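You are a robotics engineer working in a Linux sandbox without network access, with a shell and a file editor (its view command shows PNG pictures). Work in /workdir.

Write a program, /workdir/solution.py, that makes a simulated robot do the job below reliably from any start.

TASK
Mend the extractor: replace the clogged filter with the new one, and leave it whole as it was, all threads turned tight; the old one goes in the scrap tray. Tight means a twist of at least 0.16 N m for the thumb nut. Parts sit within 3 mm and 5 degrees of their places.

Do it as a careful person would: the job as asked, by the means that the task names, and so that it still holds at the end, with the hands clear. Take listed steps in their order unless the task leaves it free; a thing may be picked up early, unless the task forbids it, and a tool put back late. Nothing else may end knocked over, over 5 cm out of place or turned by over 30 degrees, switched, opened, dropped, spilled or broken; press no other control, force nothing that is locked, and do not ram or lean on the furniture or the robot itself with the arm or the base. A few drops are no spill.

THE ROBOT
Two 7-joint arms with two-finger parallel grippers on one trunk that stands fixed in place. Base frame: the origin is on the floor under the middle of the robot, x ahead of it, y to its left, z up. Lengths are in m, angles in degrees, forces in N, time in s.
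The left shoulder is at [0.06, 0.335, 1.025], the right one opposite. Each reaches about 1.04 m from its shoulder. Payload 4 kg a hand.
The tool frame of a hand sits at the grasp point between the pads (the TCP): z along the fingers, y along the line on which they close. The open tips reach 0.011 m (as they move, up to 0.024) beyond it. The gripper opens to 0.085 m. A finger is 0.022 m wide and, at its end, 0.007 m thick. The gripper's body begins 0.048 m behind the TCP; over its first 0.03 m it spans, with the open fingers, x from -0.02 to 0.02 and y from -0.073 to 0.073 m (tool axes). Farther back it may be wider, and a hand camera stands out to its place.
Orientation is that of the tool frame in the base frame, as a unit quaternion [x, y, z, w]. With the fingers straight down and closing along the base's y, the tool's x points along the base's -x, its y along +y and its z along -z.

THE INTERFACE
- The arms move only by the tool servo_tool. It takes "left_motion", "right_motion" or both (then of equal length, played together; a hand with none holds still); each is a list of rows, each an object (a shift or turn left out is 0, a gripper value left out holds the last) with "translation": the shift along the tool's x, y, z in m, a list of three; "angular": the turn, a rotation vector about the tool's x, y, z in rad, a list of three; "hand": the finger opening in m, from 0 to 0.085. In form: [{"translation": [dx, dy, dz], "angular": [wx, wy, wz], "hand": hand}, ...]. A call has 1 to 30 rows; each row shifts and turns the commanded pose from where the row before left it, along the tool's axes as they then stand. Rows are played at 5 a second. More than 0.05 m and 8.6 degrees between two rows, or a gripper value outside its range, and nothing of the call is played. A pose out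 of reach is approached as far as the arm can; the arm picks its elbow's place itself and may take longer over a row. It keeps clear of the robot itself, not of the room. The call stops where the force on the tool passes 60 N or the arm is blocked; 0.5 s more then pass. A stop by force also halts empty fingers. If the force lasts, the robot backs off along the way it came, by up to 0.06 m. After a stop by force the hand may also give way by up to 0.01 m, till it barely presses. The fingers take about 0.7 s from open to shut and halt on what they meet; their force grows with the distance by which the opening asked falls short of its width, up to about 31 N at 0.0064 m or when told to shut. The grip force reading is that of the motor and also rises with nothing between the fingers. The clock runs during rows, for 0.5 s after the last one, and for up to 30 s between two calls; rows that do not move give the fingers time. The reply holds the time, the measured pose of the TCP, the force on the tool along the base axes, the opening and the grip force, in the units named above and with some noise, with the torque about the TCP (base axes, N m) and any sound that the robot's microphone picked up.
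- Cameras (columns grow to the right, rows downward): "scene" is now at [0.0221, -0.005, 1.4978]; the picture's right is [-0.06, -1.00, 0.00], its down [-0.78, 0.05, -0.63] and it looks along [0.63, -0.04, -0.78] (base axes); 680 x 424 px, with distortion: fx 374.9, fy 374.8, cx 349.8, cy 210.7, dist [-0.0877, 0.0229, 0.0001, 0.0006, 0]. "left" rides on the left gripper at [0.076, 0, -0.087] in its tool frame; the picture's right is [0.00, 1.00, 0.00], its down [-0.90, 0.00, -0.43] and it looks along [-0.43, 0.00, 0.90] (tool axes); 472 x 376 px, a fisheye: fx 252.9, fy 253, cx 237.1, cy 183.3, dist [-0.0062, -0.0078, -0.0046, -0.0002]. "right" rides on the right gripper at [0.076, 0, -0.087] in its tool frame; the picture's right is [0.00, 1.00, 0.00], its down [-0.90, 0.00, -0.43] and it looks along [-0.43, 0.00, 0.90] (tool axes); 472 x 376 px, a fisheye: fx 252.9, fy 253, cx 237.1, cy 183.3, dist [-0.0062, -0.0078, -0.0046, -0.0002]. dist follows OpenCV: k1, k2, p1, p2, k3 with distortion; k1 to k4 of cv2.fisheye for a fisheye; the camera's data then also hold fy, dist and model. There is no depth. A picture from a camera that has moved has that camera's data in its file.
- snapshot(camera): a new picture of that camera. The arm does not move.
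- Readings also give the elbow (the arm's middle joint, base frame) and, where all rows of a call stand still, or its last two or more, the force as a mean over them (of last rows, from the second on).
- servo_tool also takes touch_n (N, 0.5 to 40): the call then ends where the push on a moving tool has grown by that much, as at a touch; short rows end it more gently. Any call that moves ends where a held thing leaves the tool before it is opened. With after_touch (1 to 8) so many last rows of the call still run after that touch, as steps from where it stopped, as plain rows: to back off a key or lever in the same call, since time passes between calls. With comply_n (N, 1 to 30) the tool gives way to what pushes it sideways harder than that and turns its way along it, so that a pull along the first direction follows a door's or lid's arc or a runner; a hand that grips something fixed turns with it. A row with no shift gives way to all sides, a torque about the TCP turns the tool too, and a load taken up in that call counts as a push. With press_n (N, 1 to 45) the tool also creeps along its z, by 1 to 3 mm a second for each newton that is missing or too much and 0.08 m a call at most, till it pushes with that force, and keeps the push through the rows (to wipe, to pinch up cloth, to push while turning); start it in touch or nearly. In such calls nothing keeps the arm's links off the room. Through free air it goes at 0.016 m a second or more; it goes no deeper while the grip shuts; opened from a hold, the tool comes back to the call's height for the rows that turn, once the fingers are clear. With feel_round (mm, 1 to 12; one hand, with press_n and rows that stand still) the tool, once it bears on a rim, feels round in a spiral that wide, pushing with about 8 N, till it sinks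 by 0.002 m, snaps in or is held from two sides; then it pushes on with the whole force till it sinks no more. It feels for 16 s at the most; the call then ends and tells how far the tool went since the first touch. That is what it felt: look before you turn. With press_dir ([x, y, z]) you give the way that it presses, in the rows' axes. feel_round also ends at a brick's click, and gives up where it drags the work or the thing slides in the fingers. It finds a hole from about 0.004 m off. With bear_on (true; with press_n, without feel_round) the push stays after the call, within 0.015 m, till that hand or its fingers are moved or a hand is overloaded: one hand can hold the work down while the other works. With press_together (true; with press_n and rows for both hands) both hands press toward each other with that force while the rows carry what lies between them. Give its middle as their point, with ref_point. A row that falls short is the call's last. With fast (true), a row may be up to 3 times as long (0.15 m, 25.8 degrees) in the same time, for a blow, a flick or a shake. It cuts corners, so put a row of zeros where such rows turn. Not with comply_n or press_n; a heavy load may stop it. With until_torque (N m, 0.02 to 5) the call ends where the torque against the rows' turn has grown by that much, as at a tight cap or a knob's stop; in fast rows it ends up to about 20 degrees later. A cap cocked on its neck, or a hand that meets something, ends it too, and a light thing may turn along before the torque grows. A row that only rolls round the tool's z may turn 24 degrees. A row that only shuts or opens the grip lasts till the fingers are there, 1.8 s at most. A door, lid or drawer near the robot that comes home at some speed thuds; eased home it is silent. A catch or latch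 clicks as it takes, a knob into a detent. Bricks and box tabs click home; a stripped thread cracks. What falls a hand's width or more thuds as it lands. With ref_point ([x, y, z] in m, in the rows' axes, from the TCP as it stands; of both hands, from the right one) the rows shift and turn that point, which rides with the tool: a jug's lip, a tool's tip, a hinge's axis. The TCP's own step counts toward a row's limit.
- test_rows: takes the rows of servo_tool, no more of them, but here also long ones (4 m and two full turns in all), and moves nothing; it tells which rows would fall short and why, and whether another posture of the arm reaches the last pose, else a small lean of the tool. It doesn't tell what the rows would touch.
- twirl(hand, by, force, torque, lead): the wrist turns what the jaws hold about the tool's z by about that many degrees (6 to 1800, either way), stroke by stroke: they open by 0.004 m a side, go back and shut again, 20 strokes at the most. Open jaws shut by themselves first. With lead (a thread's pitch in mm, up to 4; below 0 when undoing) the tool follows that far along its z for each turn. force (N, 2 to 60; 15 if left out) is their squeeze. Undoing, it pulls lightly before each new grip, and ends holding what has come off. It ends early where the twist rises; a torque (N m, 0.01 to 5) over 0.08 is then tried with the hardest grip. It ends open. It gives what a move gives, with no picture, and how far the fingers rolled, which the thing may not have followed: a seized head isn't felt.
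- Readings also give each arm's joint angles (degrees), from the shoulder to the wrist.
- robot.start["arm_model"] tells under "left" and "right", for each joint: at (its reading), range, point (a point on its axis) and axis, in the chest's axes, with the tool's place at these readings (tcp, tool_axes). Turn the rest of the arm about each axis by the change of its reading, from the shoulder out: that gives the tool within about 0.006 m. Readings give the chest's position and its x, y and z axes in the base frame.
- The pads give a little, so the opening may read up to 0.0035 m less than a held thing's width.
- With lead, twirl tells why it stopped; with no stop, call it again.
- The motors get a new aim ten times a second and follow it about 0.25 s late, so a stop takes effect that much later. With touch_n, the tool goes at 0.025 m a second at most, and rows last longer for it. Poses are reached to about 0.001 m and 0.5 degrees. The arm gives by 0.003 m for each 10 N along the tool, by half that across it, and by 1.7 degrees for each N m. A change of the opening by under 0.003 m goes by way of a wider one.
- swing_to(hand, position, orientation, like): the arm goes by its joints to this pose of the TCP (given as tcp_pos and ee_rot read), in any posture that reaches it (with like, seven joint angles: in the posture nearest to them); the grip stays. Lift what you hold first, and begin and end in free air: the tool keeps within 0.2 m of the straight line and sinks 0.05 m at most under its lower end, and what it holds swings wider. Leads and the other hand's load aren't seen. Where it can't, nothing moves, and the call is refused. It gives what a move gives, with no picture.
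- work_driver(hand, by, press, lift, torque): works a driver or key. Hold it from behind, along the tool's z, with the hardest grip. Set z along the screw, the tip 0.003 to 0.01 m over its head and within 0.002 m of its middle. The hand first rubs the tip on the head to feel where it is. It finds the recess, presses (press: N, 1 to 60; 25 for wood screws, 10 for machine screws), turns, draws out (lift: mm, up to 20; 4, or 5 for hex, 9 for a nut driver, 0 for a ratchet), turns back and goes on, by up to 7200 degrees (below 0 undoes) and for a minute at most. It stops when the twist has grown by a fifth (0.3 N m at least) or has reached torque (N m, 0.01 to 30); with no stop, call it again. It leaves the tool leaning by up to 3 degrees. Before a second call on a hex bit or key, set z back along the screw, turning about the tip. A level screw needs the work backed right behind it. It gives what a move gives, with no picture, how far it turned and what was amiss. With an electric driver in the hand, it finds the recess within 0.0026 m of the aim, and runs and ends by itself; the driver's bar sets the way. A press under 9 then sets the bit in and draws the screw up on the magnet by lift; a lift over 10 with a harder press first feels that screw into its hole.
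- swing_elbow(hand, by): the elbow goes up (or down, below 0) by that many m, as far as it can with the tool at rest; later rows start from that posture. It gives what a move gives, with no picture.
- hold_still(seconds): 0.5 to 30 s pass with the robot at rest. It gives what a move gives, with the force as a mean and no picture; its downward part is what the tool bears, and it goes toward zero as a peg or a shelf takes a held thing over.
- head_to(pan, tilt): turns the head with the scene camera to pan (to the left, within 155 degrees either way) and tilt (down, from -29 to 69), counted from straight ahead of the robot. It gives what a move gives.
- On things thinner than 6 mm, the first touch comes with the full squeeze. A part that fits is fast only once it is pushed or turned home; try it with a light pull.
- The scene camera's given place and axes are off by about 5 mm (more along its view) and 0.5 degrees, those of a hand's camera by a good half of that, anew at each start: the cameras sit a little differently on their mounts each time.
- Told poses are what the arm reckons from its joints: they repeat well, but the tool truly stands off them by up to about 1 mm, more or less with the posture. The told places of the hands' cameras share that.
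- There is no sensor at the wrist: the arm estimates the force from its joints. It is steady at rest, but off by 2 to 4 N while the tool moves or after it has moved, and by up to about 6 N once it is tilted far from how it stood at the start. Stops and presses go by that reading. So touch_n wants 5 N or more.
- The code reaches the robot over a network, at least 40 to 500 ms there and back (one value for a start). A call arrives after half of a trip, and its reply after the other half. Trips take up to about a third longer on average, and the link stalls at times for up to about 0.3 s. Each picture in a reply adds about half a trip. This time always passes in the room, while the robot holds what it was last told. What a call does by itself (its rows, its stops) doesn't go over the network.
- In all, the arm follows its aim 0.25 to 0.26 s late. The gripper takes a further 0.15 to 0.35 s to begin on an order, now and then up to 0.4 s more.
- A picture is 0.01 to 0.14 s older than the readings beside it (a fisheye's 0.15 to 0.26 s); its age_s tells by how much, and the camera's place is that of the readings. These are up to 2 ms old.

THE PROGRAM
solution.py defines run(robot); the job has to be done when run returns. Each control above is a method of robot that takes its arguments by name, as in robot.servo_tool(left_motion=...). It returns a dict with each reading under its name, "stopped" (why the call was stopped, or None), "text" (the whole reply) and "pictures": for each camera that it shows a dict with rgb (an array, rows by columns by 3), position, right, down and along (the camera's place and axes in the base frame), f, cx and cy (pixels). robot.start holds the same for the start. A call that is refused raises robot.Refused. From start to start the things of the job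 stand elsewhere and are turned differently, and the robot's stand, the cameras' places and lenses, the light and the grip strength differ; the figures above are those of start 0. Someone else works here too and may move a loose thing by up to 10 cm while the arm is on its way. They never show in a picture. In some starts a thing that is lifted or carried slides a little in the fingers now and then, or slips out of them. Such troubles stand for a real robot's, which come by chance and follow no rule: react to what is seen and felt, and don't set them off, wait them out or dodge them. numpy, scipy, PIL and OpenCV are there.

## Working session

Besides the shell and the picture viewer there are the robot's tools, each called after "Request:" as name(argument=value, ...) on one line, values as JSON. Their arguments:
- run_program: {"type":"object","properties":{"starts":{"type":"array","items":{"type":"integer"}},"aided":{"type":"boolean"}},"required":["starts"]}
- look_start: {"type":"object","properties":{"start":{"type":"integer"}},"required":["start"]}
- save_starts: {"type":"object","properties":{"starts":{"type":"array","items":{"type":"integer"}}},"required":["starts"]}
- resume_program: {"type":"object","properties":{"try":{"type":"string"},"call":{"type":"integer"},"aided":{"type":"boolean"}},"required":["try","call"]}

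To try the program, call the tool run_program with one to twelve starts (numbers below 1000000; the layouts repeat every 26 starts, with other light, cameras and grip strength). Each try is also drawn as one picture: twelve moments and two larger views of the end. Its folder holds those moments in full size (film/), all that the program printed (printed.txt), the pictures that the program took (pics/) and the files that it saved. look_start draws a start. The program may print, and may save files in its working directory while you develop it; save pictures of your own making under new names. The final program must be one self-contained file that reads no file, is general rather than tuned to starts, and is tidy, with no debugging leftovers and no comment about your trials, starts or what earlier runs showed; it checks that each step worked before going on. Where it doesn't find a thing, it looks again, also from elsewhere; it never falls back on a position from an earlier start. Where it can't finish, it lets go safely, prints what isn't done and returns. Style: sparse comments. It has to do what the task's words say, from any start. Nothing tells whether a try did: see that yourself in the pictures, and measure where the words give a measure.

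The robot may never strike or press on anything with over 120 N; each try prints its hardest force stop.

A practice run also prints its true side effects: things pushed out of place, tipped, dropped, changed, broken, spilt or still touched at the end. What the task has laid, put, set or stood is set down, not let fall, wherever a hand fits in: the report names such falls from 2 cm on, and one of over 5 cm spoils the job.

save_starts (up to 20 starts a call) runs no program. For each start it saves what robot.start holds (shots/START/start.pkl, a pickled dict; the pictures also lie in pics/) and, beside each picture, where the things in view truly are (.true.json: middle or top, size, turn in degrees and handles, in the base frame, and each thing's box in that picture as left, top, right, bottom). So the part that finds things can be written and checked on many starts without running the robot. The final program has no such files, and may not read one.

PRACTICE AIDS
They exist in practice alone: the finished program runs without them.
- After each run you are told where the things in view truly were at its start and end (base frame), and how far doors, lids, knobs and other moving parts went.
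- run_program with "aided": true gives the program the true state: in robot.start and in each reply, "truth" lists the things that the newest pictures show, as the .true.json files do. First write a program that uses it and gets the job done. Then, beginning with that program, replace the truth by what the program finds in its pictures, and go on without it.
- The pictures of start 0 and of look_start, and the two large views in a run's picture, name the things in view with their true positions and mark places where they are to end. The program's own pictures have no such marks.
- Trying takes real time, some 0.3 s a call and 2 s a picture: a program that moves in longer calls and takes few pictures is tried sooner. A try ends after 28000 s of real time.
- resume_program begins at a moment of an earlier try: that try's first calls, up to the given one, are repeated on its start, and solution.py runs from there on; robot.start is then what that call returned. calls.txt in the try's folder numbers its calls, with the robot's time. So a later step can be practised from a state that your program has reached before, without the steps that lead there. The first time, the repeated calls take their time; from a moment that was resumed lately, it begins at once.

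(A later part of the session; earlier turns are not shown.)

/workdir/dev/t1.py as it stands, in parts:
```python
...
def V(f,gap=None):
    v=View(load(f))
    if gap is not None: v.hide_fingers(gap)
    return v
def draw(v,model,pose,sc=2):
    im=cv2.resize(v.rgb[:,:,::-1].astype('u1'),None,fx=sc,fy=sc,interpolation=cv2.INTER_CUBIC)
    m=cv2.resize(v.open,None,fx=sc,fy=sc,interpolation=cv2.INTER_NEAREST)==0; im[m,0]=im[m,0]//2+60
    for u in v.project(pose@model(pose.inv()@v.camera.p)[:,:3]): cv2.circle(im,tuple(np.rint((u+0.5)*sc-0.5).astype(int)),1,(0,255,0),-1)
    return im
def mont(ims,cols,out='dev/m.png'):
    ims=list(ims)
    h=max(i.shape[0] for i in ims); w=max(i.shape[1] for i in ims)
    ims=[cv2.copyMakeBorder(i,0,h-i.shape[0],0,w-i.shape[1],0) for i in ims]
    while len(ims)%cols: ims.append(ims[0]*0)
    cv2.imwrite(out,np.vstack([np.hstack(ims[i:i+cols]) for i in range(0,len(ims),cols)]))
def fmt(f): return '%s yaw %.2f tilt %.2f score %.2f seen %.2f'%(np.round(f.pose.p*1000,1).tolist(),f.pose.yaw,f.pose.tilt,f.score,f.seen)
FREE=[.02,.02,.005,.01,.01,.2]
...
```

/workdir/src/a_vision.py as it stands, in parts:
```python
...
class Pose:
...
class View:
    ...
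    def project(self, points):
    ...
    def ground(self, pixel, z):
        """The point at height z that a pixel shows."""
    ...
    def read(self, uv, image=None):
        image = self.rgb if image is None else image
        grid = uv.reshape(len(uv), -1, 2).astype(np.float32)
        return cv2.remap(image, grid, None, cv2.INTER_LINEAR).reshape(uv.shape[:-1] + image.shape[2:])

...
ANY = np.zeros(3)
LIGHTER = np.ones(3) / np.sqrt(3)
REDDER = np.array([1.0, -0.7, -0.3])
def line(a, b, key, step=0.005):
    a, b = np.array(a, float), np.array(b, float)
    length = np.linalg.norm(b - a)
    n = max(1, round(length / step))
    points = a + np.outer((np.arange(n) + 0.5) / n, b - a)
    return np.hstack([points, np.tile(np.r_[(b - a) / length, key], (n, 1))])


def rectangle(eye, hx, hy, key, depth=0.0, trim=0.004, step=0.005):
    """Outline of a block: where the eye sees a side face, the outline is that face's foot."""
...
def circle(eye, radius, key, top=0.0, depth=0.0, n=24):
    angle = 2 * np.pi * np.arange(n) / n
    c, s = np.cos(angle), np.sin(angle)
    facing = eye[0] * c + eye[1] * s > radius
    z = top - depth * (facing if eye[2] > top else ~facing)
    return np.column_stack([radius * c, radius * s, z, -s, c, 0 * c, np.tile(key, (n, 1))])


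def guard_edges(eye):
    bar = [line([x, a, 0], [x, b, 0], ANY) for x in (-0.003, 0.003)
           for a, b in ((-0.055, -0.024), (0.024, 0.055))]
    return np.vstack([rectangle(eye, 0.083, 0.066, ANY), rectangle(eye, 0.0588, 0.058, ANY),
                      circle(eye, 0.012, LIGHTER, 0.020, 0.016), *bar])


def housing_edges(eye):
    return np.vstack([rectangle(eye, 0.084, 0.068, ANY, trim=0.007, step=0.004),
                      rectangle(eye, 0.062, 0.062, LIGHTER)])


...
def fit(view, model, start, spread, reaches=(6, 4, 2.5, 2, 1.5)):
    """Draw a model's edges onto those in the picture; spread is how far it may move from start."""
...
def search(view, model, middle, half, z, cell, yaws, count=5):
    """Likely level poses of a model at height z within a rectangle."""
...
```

View /workdir/dev/m.png

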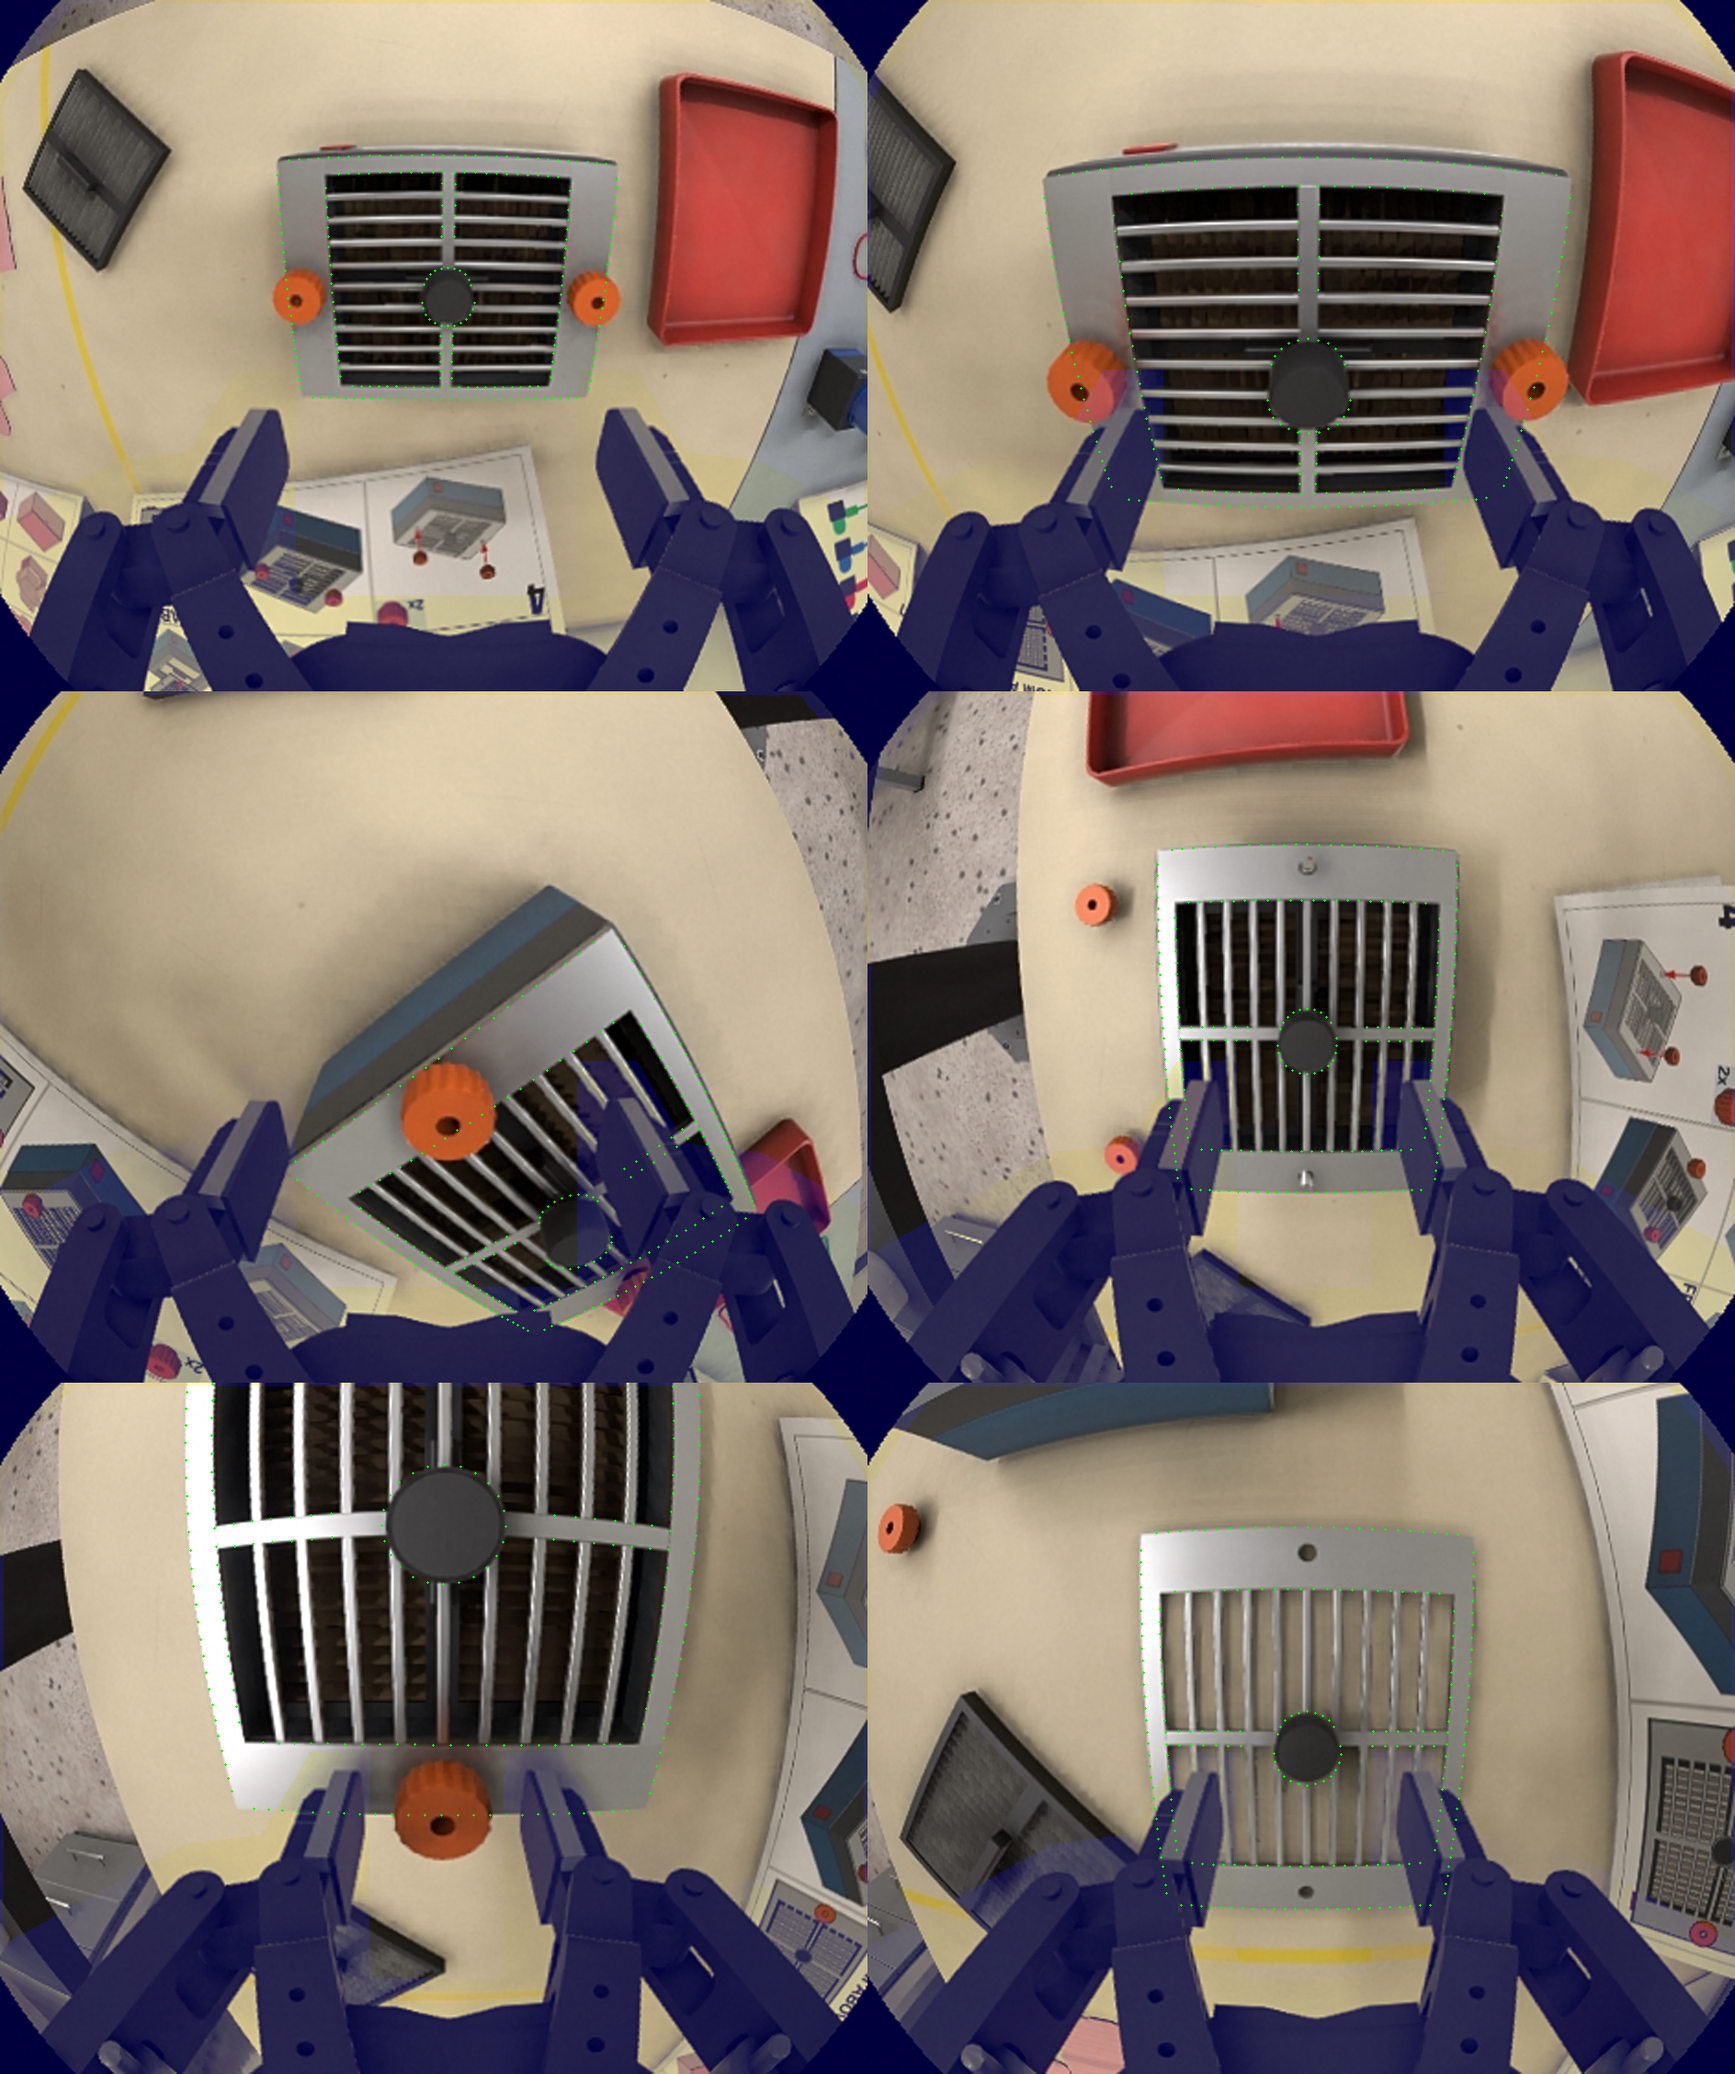

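View /workdir/dev/m2.png

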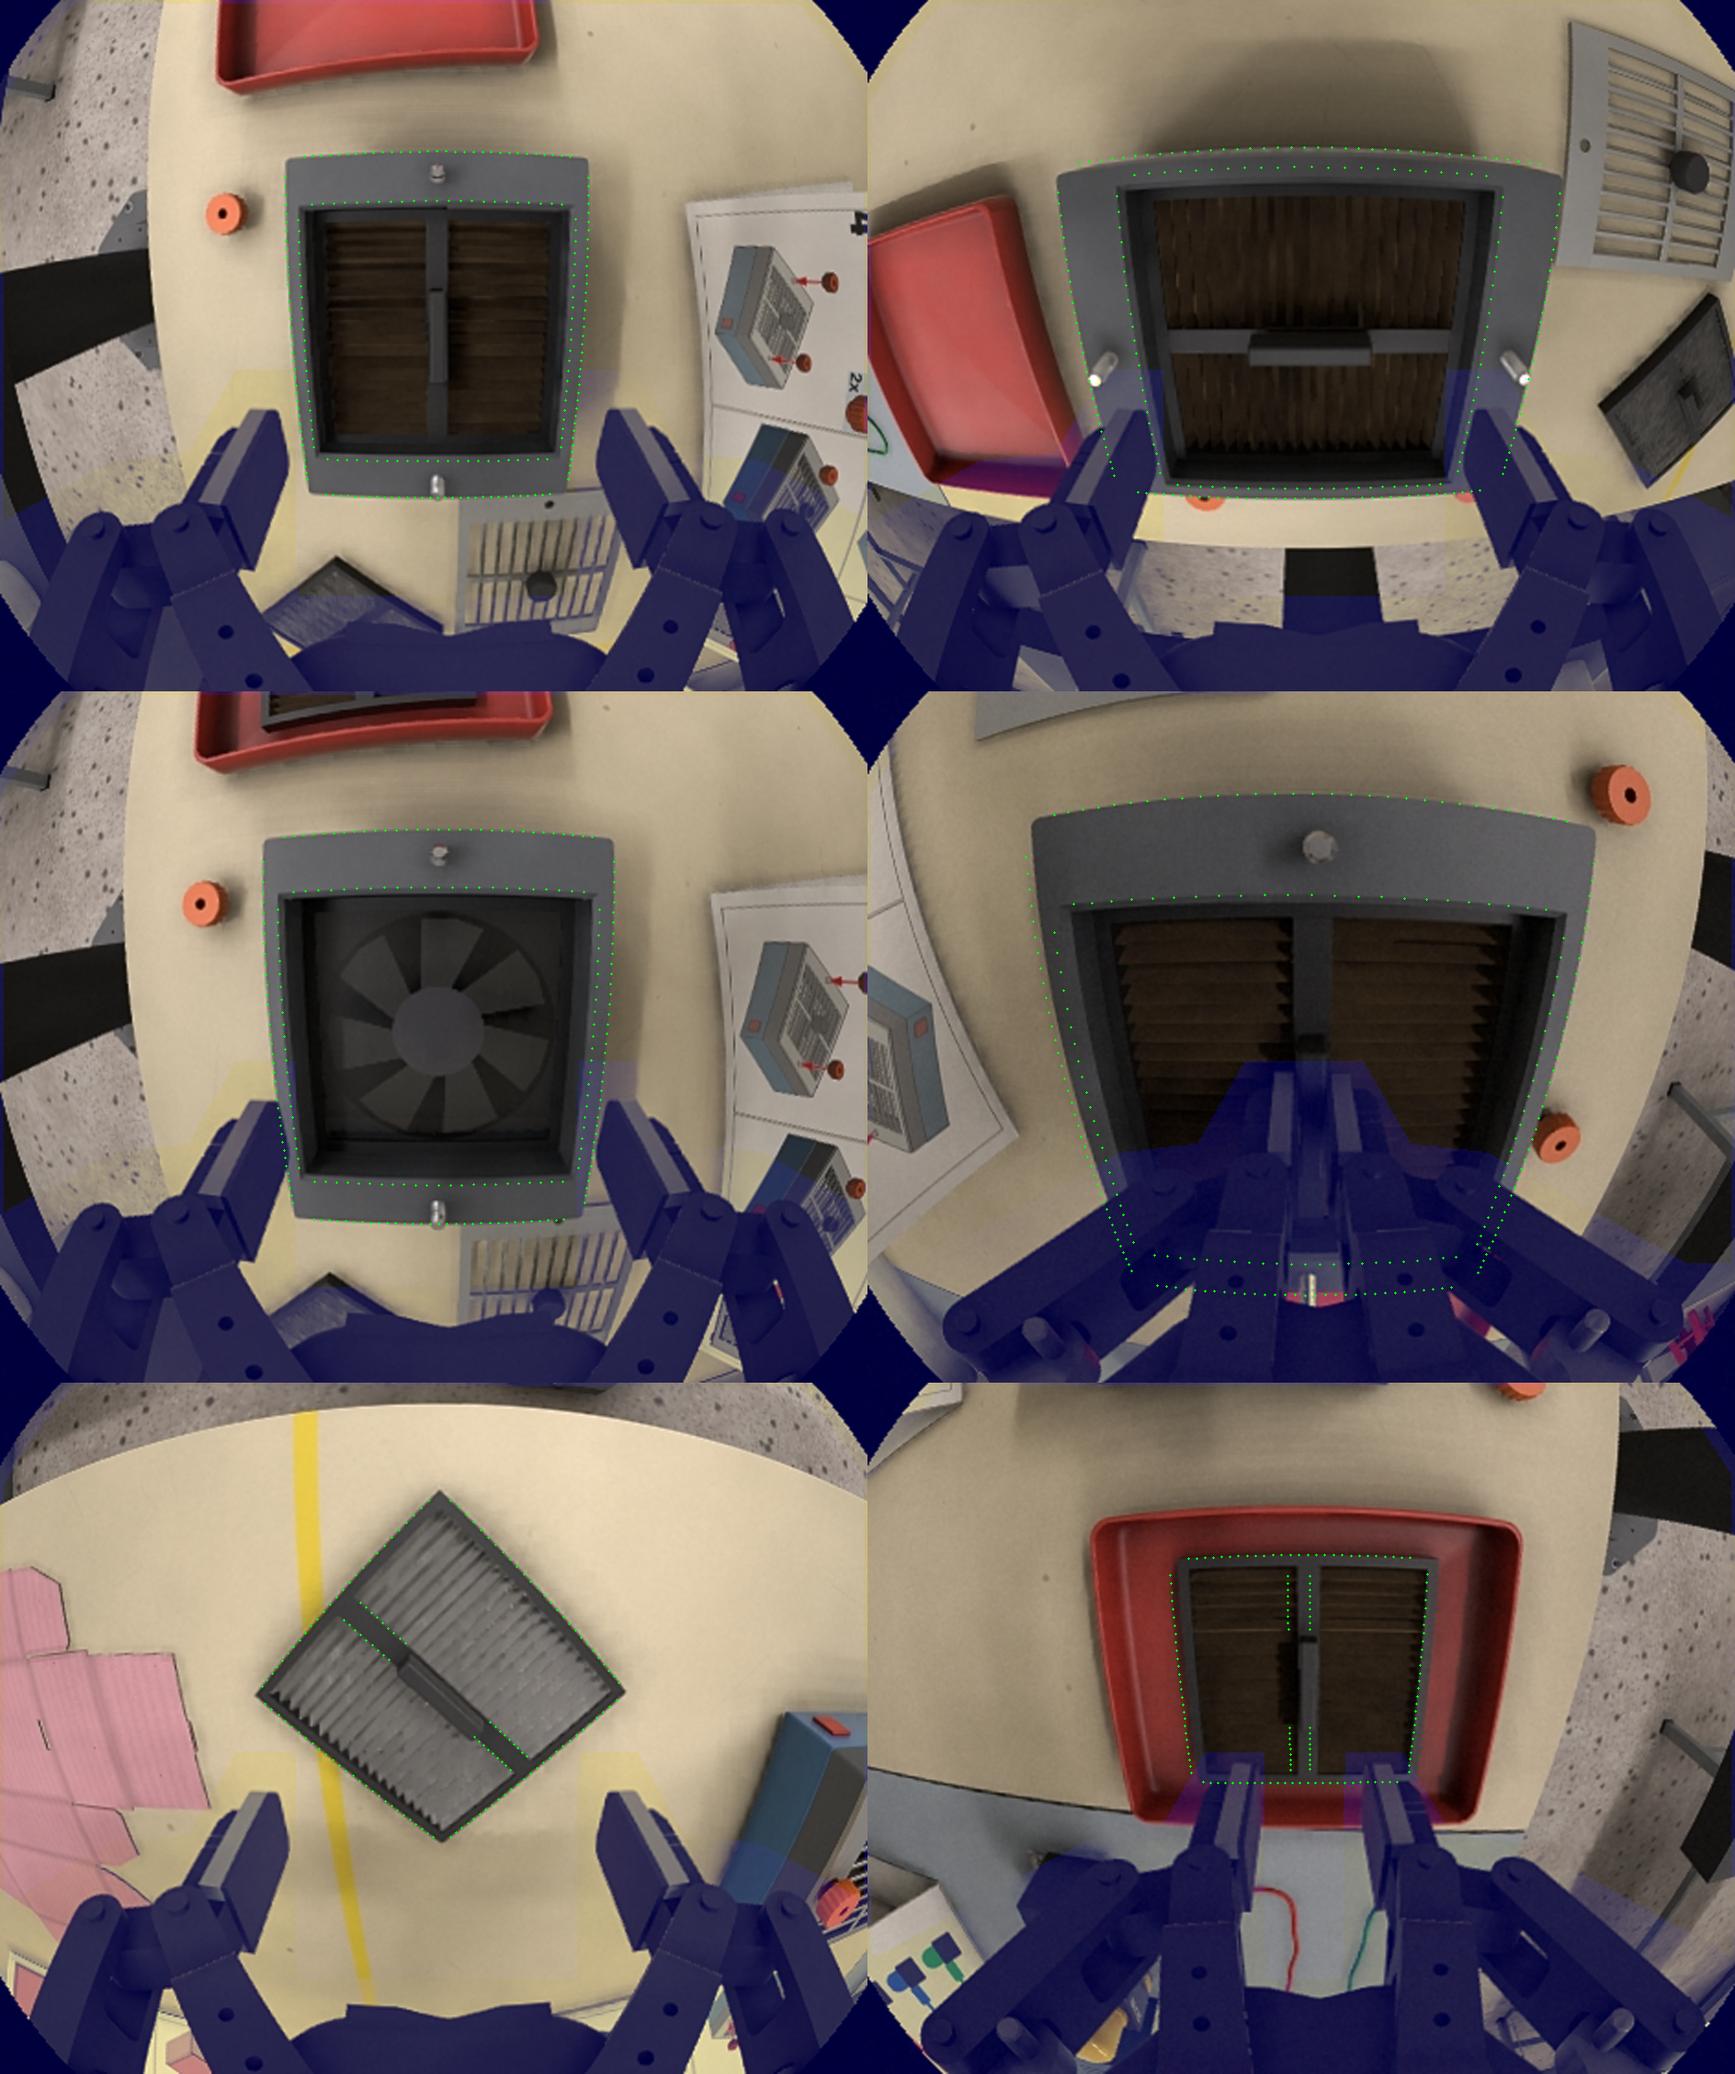

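```bash
cd /workdir; cat > dev/t2.py <<'EOF'
from t1 import *
import scipy.optimize as so
R='runs/%03d_start0/pics/%s.png'
def views(C,m):
    out=[]
    for f,g,z in C:
        v=V(f,g); fs=[fit(v,m,p,FREE) for p in search(v,m,v.ground([237,170],z),(.1,.1),z,.002,range(0,180,3),3)]
        out.append((v,max(fs,key=lambda f:f.score).pose))
    return out
def tune(vs,mk,x0,steps,spread=FREE):
    def sc(x): return np.mean([fit(v,mk(*x),p,spread,(3,2,1.5,1.5)).score for v,p in vs])
    x=list(x0); b=sc(x); print('start',b)
    for it in range(3):
        for i,s in enumerate(steps):
            if not s: continue
            for d in (s,-s):
                while True:
                    y=list(x); y[i]+=d/(1+it); c=sc(y)
                    if c>b+1e-4: x,b=y,c
                    else: break
    print(np.round(np.array(x)*1000,2),b)
    for v,p in vs: print('   ',fmt(fit(v,mk(*x),p,spread)))
    return x
if __name__=='__main__':
    C=[(R%(3,'013_right'),.085,.822),(R%(3,'016_right'),.085,.822),(R%(7,'148_right'),.045,.822),(R%(7,'152_right'),.045,.822),(R%(7,'170_right'),.045,.744),(R%(8,'262_right'),.045,.822)]
    C+=[(sorted(glob.glob('runs/010_start%d/pics/0[0-9][1-9]_right.png'%s))[0],.045,.822) for s in (1,2,3,4)]
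    def mk(ox,oy,wx,wy,b,kr,kh,kd):
        def m(eye):
            bar=[line([x,a,0],[x,c,0],ANY) for x in (-b,b) for a,c in ((-0.055,-0.024),(0.024,0.055))]
            return np.vstack([rectangle(eye,ox,oy,ANY),rectangle(eye,wx,wy,ANY),circle(eye,kr,LIGHTER,kh,kd),*bar])
        return m
    tune(views(C,guard_edges),mk,[.083,.066,.0588,.058,.003,.012,.020,.016],[0,3e-4,3e-4,3e-4,2e-4,2e-4,5e-4,1e-3])
    C=[(R%(7,'175_right'),.085,.818),(R%(7,'177_right'),.085,.818),(R%(8,'216_right'),.085,.818),(R%(8,'218_right'),.085,.818),(R%(8,'203_left'),.008,.818),(R%(7,'194_left'),.045,.818)]
    def mk(ox,oy,w,d):
        def m(eye):
            i=rectangle(eye,w,w,LIGHTER); i[:,2]-=d
            return np.vstack([rectangle(eye,ox,oy,ANY,trim=.007,step=.004),i])
        return m
    tune(views(C,housing_edges),mk,[.084,.068,.0602,.002],[0,3e-4,3e-4,5e-4])
EOF
cd dev; cd ..; PYTHONPATH=dev python dev/t2.py
```

```text
Traceback (most recent call last):
  File "/workdir/dev/t2.py", line 1, in <module>
    from t1 import *
  File "/workdir/dev/t1.py", line 2, in <module>
    from a_vision import *
  File "/workdir/src/a_vision.py", line 4, in <module>
    import cv2
ModuleNotFoundError: No module named 'cv2'
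```

```bash
cd /workdir; cat > dev/t3.py <<'EOF'
from t1 import *
from t2 import tune
R='runs/%03d_start0/pics/%s.png'
def blob(v):
    r,g,b=np.moveaxis(cv2.GaussianBlur(v.rgb,(0,0),1),-1,0)
    m=(g<0.62*r)&(b<0.4*r)&(g-b>0.14*(r-b))&(r>60)
    n,l,st,c=cv2.connectedComponentsWithStats(m.astype('u1'))
    i=1+np.argmin(np.hypot(c[1:,0]-237,c[1:,1]-215)+1000*(st[1:,4]<200)); return c[i]
C=[(R%(4,'014_right'),.840),(R%(4,'017_right'),.840),(R%(3,'021_right'),.840),(R%(8,'265_right'),.758),(R%(8,'271_right'),.758),(R%(8,'278_right'),.865),(R%(6,'069_right'),.758)]
for s in (1,2,3,4): C+=[(f,.840) for f in sorted(glob.glob('runs/010_start%d/pics/0*_right.png'%s))[2:8] ][::1]
vs=[];ims=[]
for f,z in C:
    v=V(f); p=Pose(v.ground(blob(v),z-.006)+[0,0,.006])
    r=fit(v,nut_edges,p,[.01,.01,.005,.01,.01,1e-4]); vs.append((v,r.pose))
    u=v.project(r.pose.p).astype(int)
    im=draw(v,nut_edges,r.pose,4)[4*u[1]-180:4*u[1]+140,4*u[0]-160:4*u[0]+160]; ims.append(im)
mont(ims[:7]+ims[7::5],6)
def mk(r,d,h,hz): return lambda eye: np.vstack([circle(eye,r,-REDDER,0,d,40),circle(eye,h,REDDER,hz,n=12)])
tune(vs,mk,[.0128,.012,.003,0],[0,3e-4,2e-4,3e-4],[.01,.01,.005,.01,.01,1e-4])
EOF
PYTHONPATH=dev python dev/t3.py
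```

```text
Traceback (most recent call last):
  File "/workdir/dev/t3.py", line 1, in <module>
    from t1 import *
  File "/workdir/dev/t1.py", line 2, in <module>
    from a_vision import *
  File "/workdir/src/a_vision.py", line 4, in <module>
    import cv2
ModuleNotFoundError: No module named 'cv2'
```

View /workdir/dev/m.png

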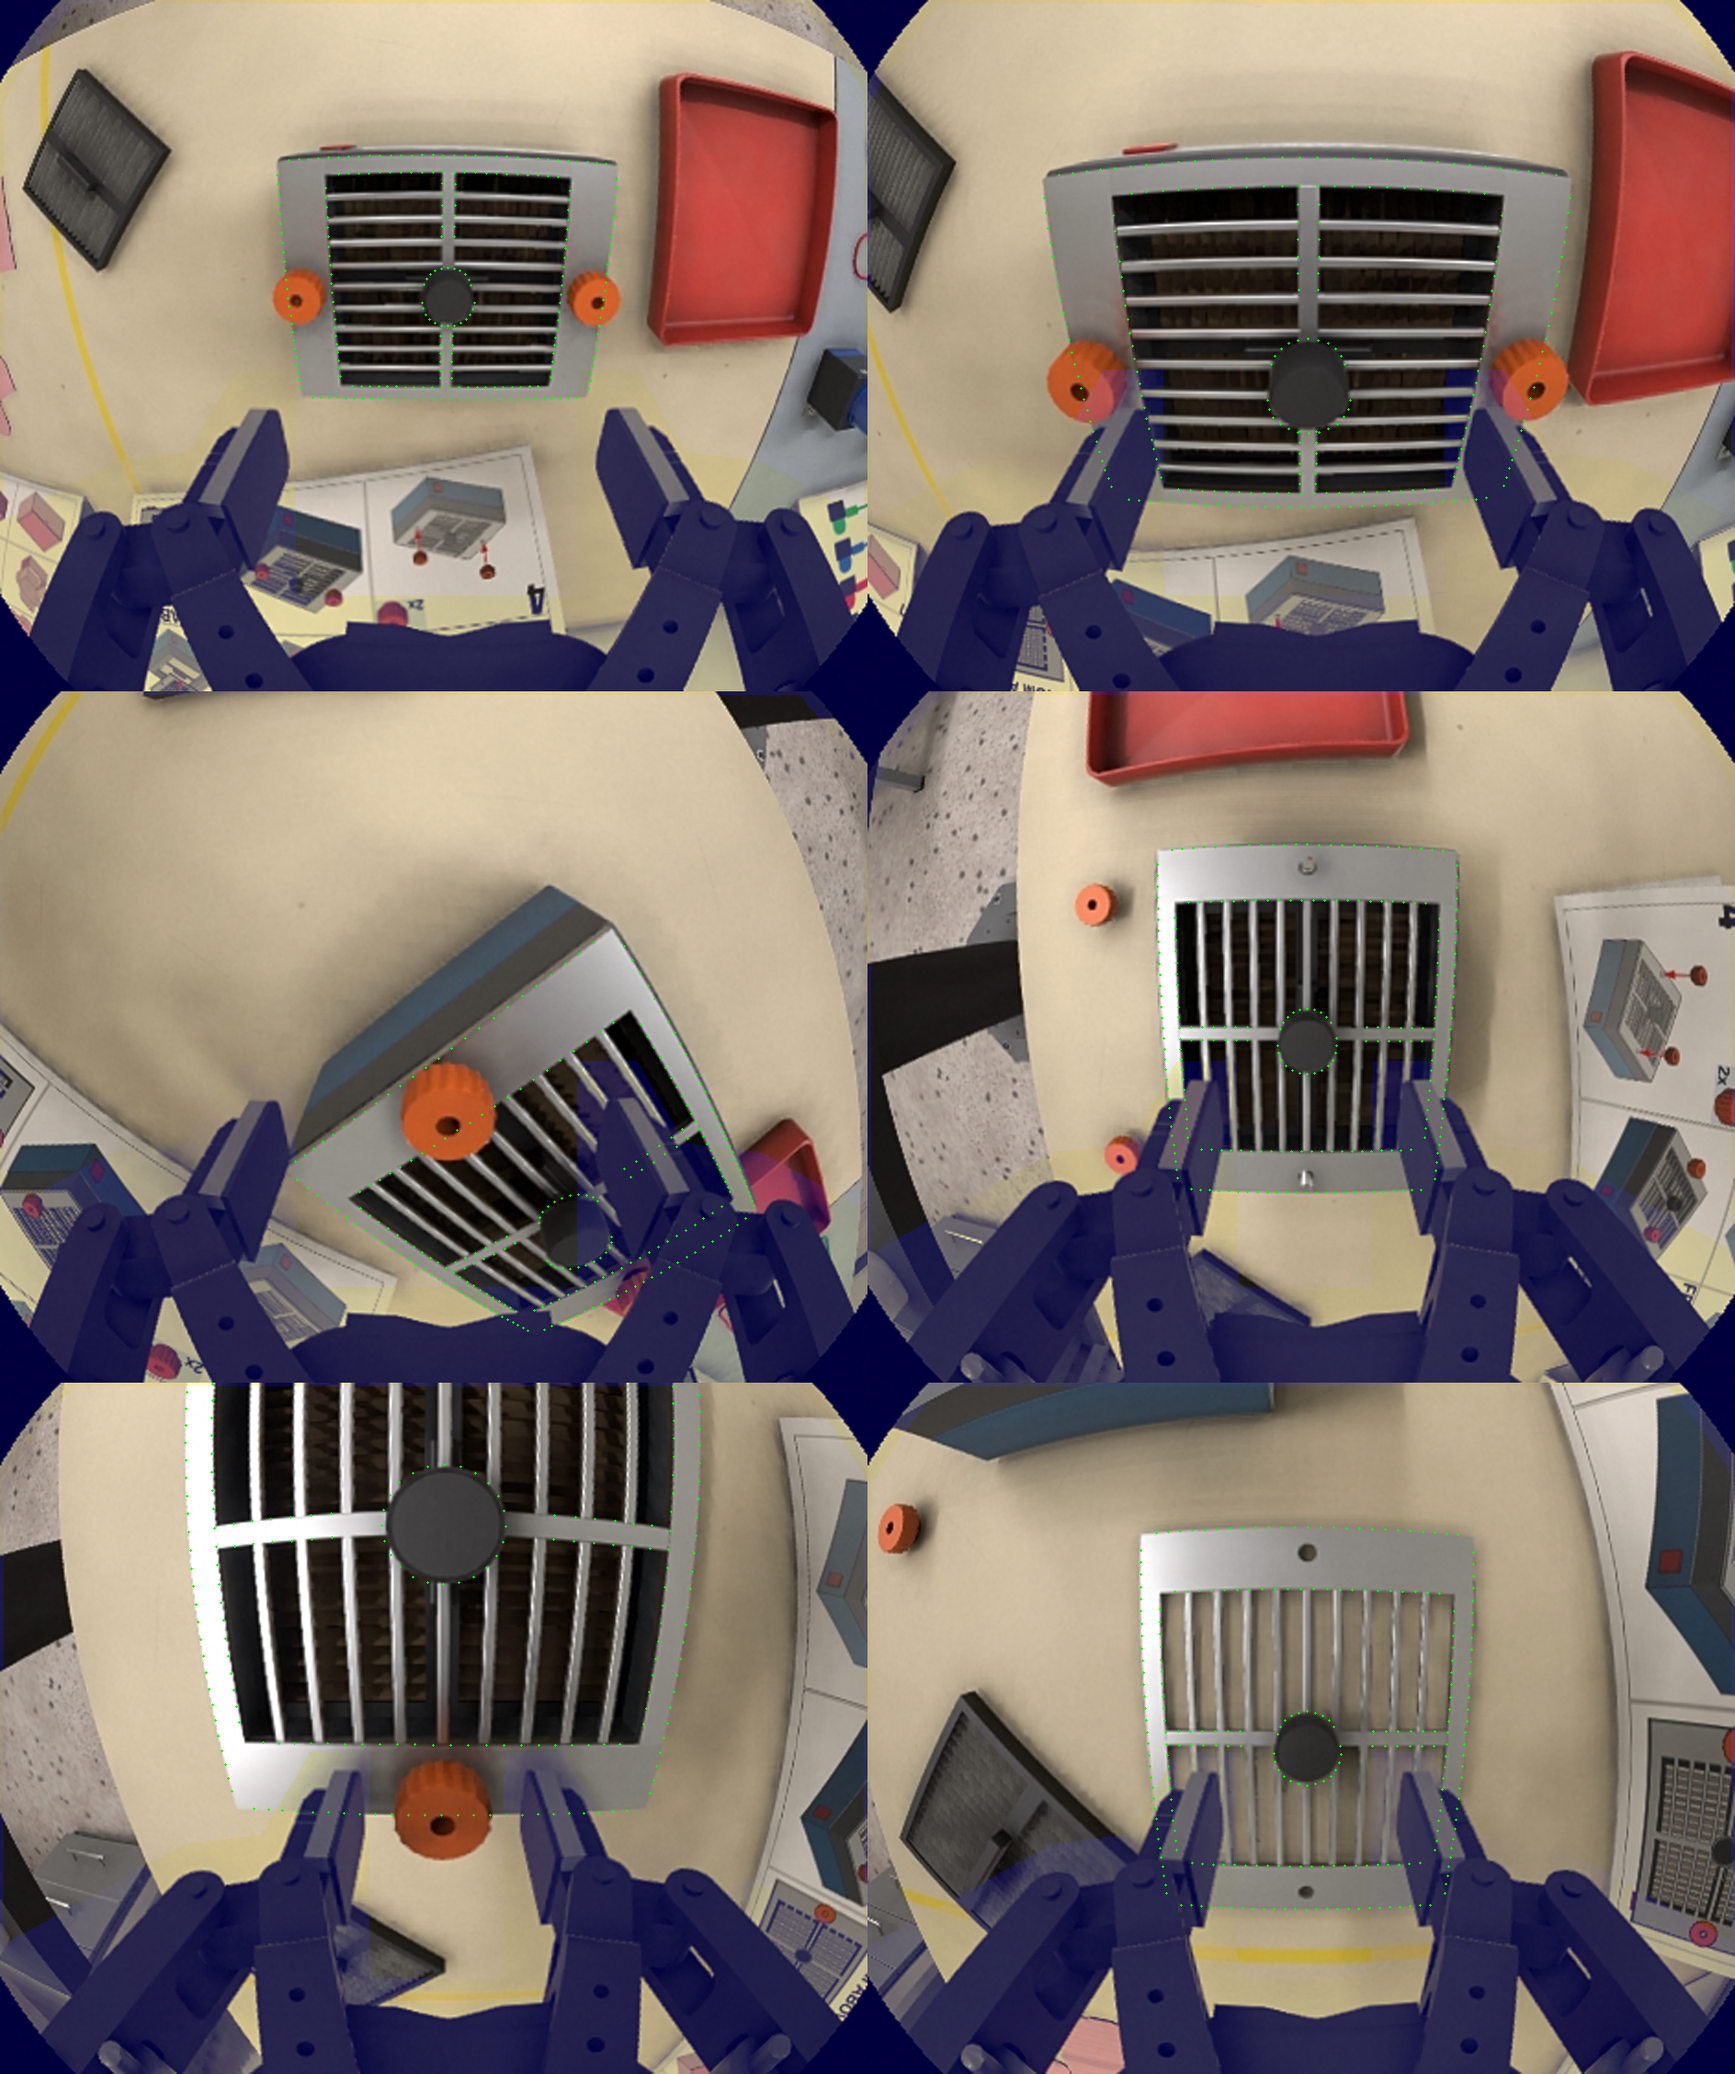

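```bash
cd /workdir; python dev/t2.py; python dev/t3.py
```

```text
start 0.8093195377047578
[83.   66.15 58.95 57.85  3.   11.4  18.75 14.5 ] 0.8469060290472699
    [645.1, 46.9, 824.2] yaw 90.07 tilt 0.26 score 0.83 seen 0.98
    [645.3, 46.9, 823.9] yaw 90.05 tilt 0.31 score 0.81 seen 0.80
    [649.0, 47.1, 824.3] yaw 89.92 tilt 0.02 score 0.83 seen 0.75
    [649.2, 46.9, 824.5] yaw 89.97 tilt 0.07 score 0.86 seen 0.63
    [730.2, -167.8, 746.0] yaw 89.84 tilt 0.25 score 0.87 seen 0.75
    [648.8, 46.1, 824.1] yaw 89.78 tilt 0.06 score 0.87 seen 0.71
    [650.1, 45.1, 823.3] yaw 89.76 tilt 0.08 score 0.87 seen 0.93
    [700.4, -54.7, 821.2] yaw 89.80 tilt 0.29 score 0.83 seen 0.92
    [698.6, -9.2, 816.4] yaw 89.89 tilt 0.47 score 0.83 seen 0.98
    [697.5, -57.8, 827.2] yaw 90.16 tilt 0.31 score 0.87 seen 0.90
start 0.6702131821586715
[84.   68.   59.65  1.83] 0.76411458934085
    [649.2, 47.2, 820.3] yaw 89.93 tilt 0.41 score 0.91 seen 0.92
    [649.5, 46.7, 820.3] yaw 89.95 tilt 0.16 score 0.96 seen 0.73
    [649.2, 47.1, 820.4] yaw 89.99 tilt 0.32 score 0.95 seen 0.77
    [672.6, -176.3, 823.0] yaw 90.12 tilt 0.15 score 0.38 seen 0.69
    [647.0, 46.2, 816.0] yaw 89.78 tilt 0.30 score 0.95 seen 0.57
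    [651.4, 47.7, 822.9] yaw 89.86 tilt 0.40 score 0.56 seen 0.61
start 0.8715533283641477
[12.8  12.75  3.13  0.45] 0.9186368607165813
    [649.1, -29.6, 837.0] yaw 0.00 tilt 0.06 score 0.92 seen 1.00
    [648.8, -29.8, 837.9] yaw 0.00 tilt 0.06 score 0.88 seen 1.00
    [646.2, -25.9, 837.9] yaw -0.00 tilt 0.07 score 0.95 seen 1.00
    [522.1, -61.2, 753.6] yaw -0.00 tilt 0.12 score 0.96 seen 1.00
    [521.8, -61.2, 755.1] yaw 0.00 tilt 0.02 score 0.78 seen 1.00
    [649.8, -30.0, 854.4] yaw -0.00 tilt 0.11 score 0.78 seen 1.00
    [520.4, -61.9, 755.1] yaw 0.00 tilt 0.06 score 0.80 seen 1.00
    [650.3, -32.9, 833.9] yaw -0.00 tilt 0.09 score 0.95 seen 1.00
    [650.0, -31.6, 834.9] yaw -0.00 tilt 0.07 score 0.94 seen 1.00
    [650.2, -31.8, 834.5] yaw -0.00 tilt 0.06 score 0.94 seen 1.00
    [650.2, -25.3, 835.5] yaw 0.00 tilt 0.04 score 0.95 seen 1.00
    [644.4, -31.1, 835.5] yaw 0.00 tilt 0.09 score 0.95 seen 1.00
    [644.7, -25.5, 835.9] yaw 0.00 tilt 0.12 score 0.92 seen 1.00
    [700.3, -131.4, 832.7] yaw 0.00 tilt 0.11 score 0.91 seen 1.00
    [700.1, -131.1, 832.6] yaw 0.00 tilt 0.07 score 0.90 seen 1.00
    [700.1, -131.3, 832.9] yaw -0.00 tilt 0.05 score 0.93 seen 1.00
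    [700.1, -126.8, 833.9] yaw -0.00 tilt 0.10 score 0.93 seen 1.00
    [695.6, -130.5, 832.6] yaw -0.00 tilt 0.09 score 0.91 seen 1.00
    [696.2, -127.5, 834.2] yaw -0.00 tilt 0.03 score 0.91 seen 1.00
    [699.0, -87.3, 828.1] yaw 0.00 tilt 0.13 score 0.94 seen 1.00
    [699.0, -87.4, 828.2] yaw 0.00 tilt 0.11 score 0.94 seen 1.00
    [698.8, -87.3, 828.3] yaw 0.00 tilt 0.12 score 0.95 seen 1.00
    [705.8, -78.5, 829.0] yaw -0.00 tilt 0.08 score 0.94 seen 1.00
    [690.3, -79.4, 828.8] yaw 0.00 tilt 0.11 score 0.94 seen 1.00
    [697.6, -71.7, 829.9] yaw 0.00 tilt 0.10 score 0.96 seen 1.00
    [697.8, -133.0, 839.6] yaw -0.00 tilt 0.05 score 0.93 seen 1.00
    [698.0, -133.3, 839.6] yaw 0.00 tilt 0.03 score 0.93 seen 1.00
    [697.9, -133.3, 839.9] yaw -0.00 tilt 0.07 score 0.94 seen 1.00
    [700.9, -128.2, 841.1] yaw 0.00 tilt 0.04 score 0.92 seen 1.00
    [693.2, -129.1, 839.8] yaw -0.00 tilt 0.12 score 0.94 seen 1.00
    [696.9, -125.7, 841.1] yaw 0.00 tilt 0.10 score 0.95 seen 1.00
```

```bash
cd /workdir; python - <<'EOF'
import re
s=open('src/a_vision.py').read()
s=s.replace("rectangle(eye, 0.0588, 0.058, ANY),\n                      circle(eye, 0.012, LIGHTER, 0.020, 0.016)","rectangle(eye, 0.0589, 0.0578, ANY),\n                      circle(eye, 0.0115, LIGHTER, 0.019, 0.015)")
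s=s.replace('''    return np.vstack([rectangle(eye, 0.084, 0.068, ANY, trim=0.007, step=0.004),
                      rectangle(eye, 0.062, 0.062, LIGHTER)])''','''    rim = rectangle(eye, 0.084, 0.068, ANY, trim=0.007, step=0.004)
    beyond = ((eye - rim[:, :3])[:, :2] * rim[:, [4, 3]] * [1, -1]).sum(1) / eye[2]
    recess = rectangle(eye, 0.0597, 0.0597, LIGHTER)
    recess[:, 2] -= 0.0018
    return np.vstack([rim[(beyond < 0) | (beyond > 0.15)], recess])''')
open('src/a_vision.py','w').write(s)
EOF
cat > dev/t3.py <<'EOF'
from t1 import *
from t2 import tune
R='runs/%03d_start0/pics/%s.png'
C=[R%(4,'014_right'),R%(4,'017_right'),R%(3,'021_right'),R%(3,'013_right'),R%(3,'016_right')]
for s in (1,2,3,4): C+=[f for f in sorted(glob.glob('runs/010_start%d/pics/0*_right.png'%s))[1:7:1] if 1][0:6:1][:2]+sorted(glob.glob('runs/010_start%d/pics/0*_right.png'%s))[5:7]
vs=[];ims=[];gs=[]
for f in C:
    v=V(f,.085 if '003' in f else .045)
    g=max([fit(v,guard_edges,p,FREE) for p in search(v,guard_edges,v.ground([237,170],.822),(.12,.12),.822,.002,range(0,180,3),3)],key=lambda f:f.score).pose
    p=min([g@[s*.073,0,.018] for s in (1,-1)],key=lambda p:p[1])
    v=V(f); vs.append((v,Pose(p,g.R))); gs.append(p)
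def mk(r,d,h,hz): return lambda eye: np.vstack([circle(eye,r,-REDDER,0,d,40),circle(eye,h,REDDER,hz,n=12)])
S=[.01,.01,1e-5,.001,.001,1e-4]
x=tune(vs,mk,[.0122,.012,.003,0],[2e-4,3e-4,2e-4,0],S)
for (v,p),g in zip(vs,gs):
    r=fit(v,mk(*x),p,S); r2=fit(v,mk(*x),p,[.01,.01,.005,.01,.01,1e-4]);r3=fit(v,mk(*x),p,[.01,.01,.005,.2,.2,1e-4]); print(np.round((r.pose.p-g)*1000,1),np.round((r2.pose.p-g)*1000,1),np.round((r3.pose.p-g)*1000,1),round(r3.pose.tilt,1))
    u=v.project(r.pose.p).astype(int)
    ims.append(draw(v,mk(*x),r.pose,4)[4*u[1]-180:4*u[1]+140,max(0,4*u[0]-160):4*u[0]+160])
mont(ims[:3]+ims[6::4][:3],6)
EOF
python dev/t3.py | grep -v yaw
```

```text
start 0.8835379735381476
[12.2 12.3  3.   0. ] 0.8906391230895606
[0.  0.4 0. ] [ 0.  -0.2 -0.8] [ 0.  -0.2 -0.6] 1.5
[-0.1 -0.4 -0. ] [-0.1 -0.2  0.2] [-0.1 -0.2  0.4] 1.2
[0.1 1.7 0. ] [-0.3  1.2  0.9] [-0.2  1.2  0.9] 1.1
[-0.2  0.2 -0. ] [ 0.4 -0.3 -1.5] [ 0.5 -0.3 -1.6] 0.8
[-0.   0.2  0. ] [ 0.1  0.1 -0.2] [0.1 0.1 0. ] 1.6
[-0.2  0.  -0. ] [ 0.  -0.3 -1.2] [ 0.3 -0.5 -1.6] 1.5
[0.  0.1 0. ] [ 0.  -0.7 -1.3] [ 0.  -0.9 -1.4] 1.9
[0. 0. 0.] [-0.4  0.   0.6] [-0.2  0.   0.6] 1.2
[ 0.1 -0.1 -0. ] [ 0.  -0.1 -0.1] [-0.3 -0.1 -0.3] 2.1
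[-0.2  0.1  0. ] [-0.1 -0.1 -0.8] [-0.1 -0.1 -0.7] 0.4
[-0.   0.3  0. ] [-0.  -0.1 -0.7] [ 0.  -0.4 -0.6] 2.9
[-0.5  0.3  0. ] [-0.5  0.3  0. ] [-0.3  0.3 -0.1] 1.9
[ 0.1 -0.1 -0. ] [-0.1 -0.1 -0.5] [-0.5 -0.  -0.6] 2.9
[-0.1  0.1  0. ] [-0.   0.  -0.4] [ 0.1 -0.1 -0.6] 1.1
[-0.   0.2  0. ] [-0.  -0.1 -0.4] [ 0.  -0.3 -0.3] 2.7
[-0.3  0.4  0. ] [-0.2  0.4 -0.1] [-0.1  0.3 -0.1] 1.5
[ 0.2 -0.2 -0. ] [ 0.1 -0.2 -0.2] [-0.2 -0.1 -0.2] 2.9
[-0.2  0.1  0. ] [-0.2  0.1 -0.1] [-0.1 -0.1 -0.3] 0.7
[ 2.9 -4.1 -0. ] [2.9 0.2 5.8] [2.9 0.2 6. ] 1.1
[ 0.1 -0.   0. ] [-0.4 -0.   0.7] [-0.2  0.   0.6] 1.6
[ 0.2 -0.1 -0. ] [-0.1 -0.1 -0.4] [-0.3 -0.1 -0.4] 2.3
```

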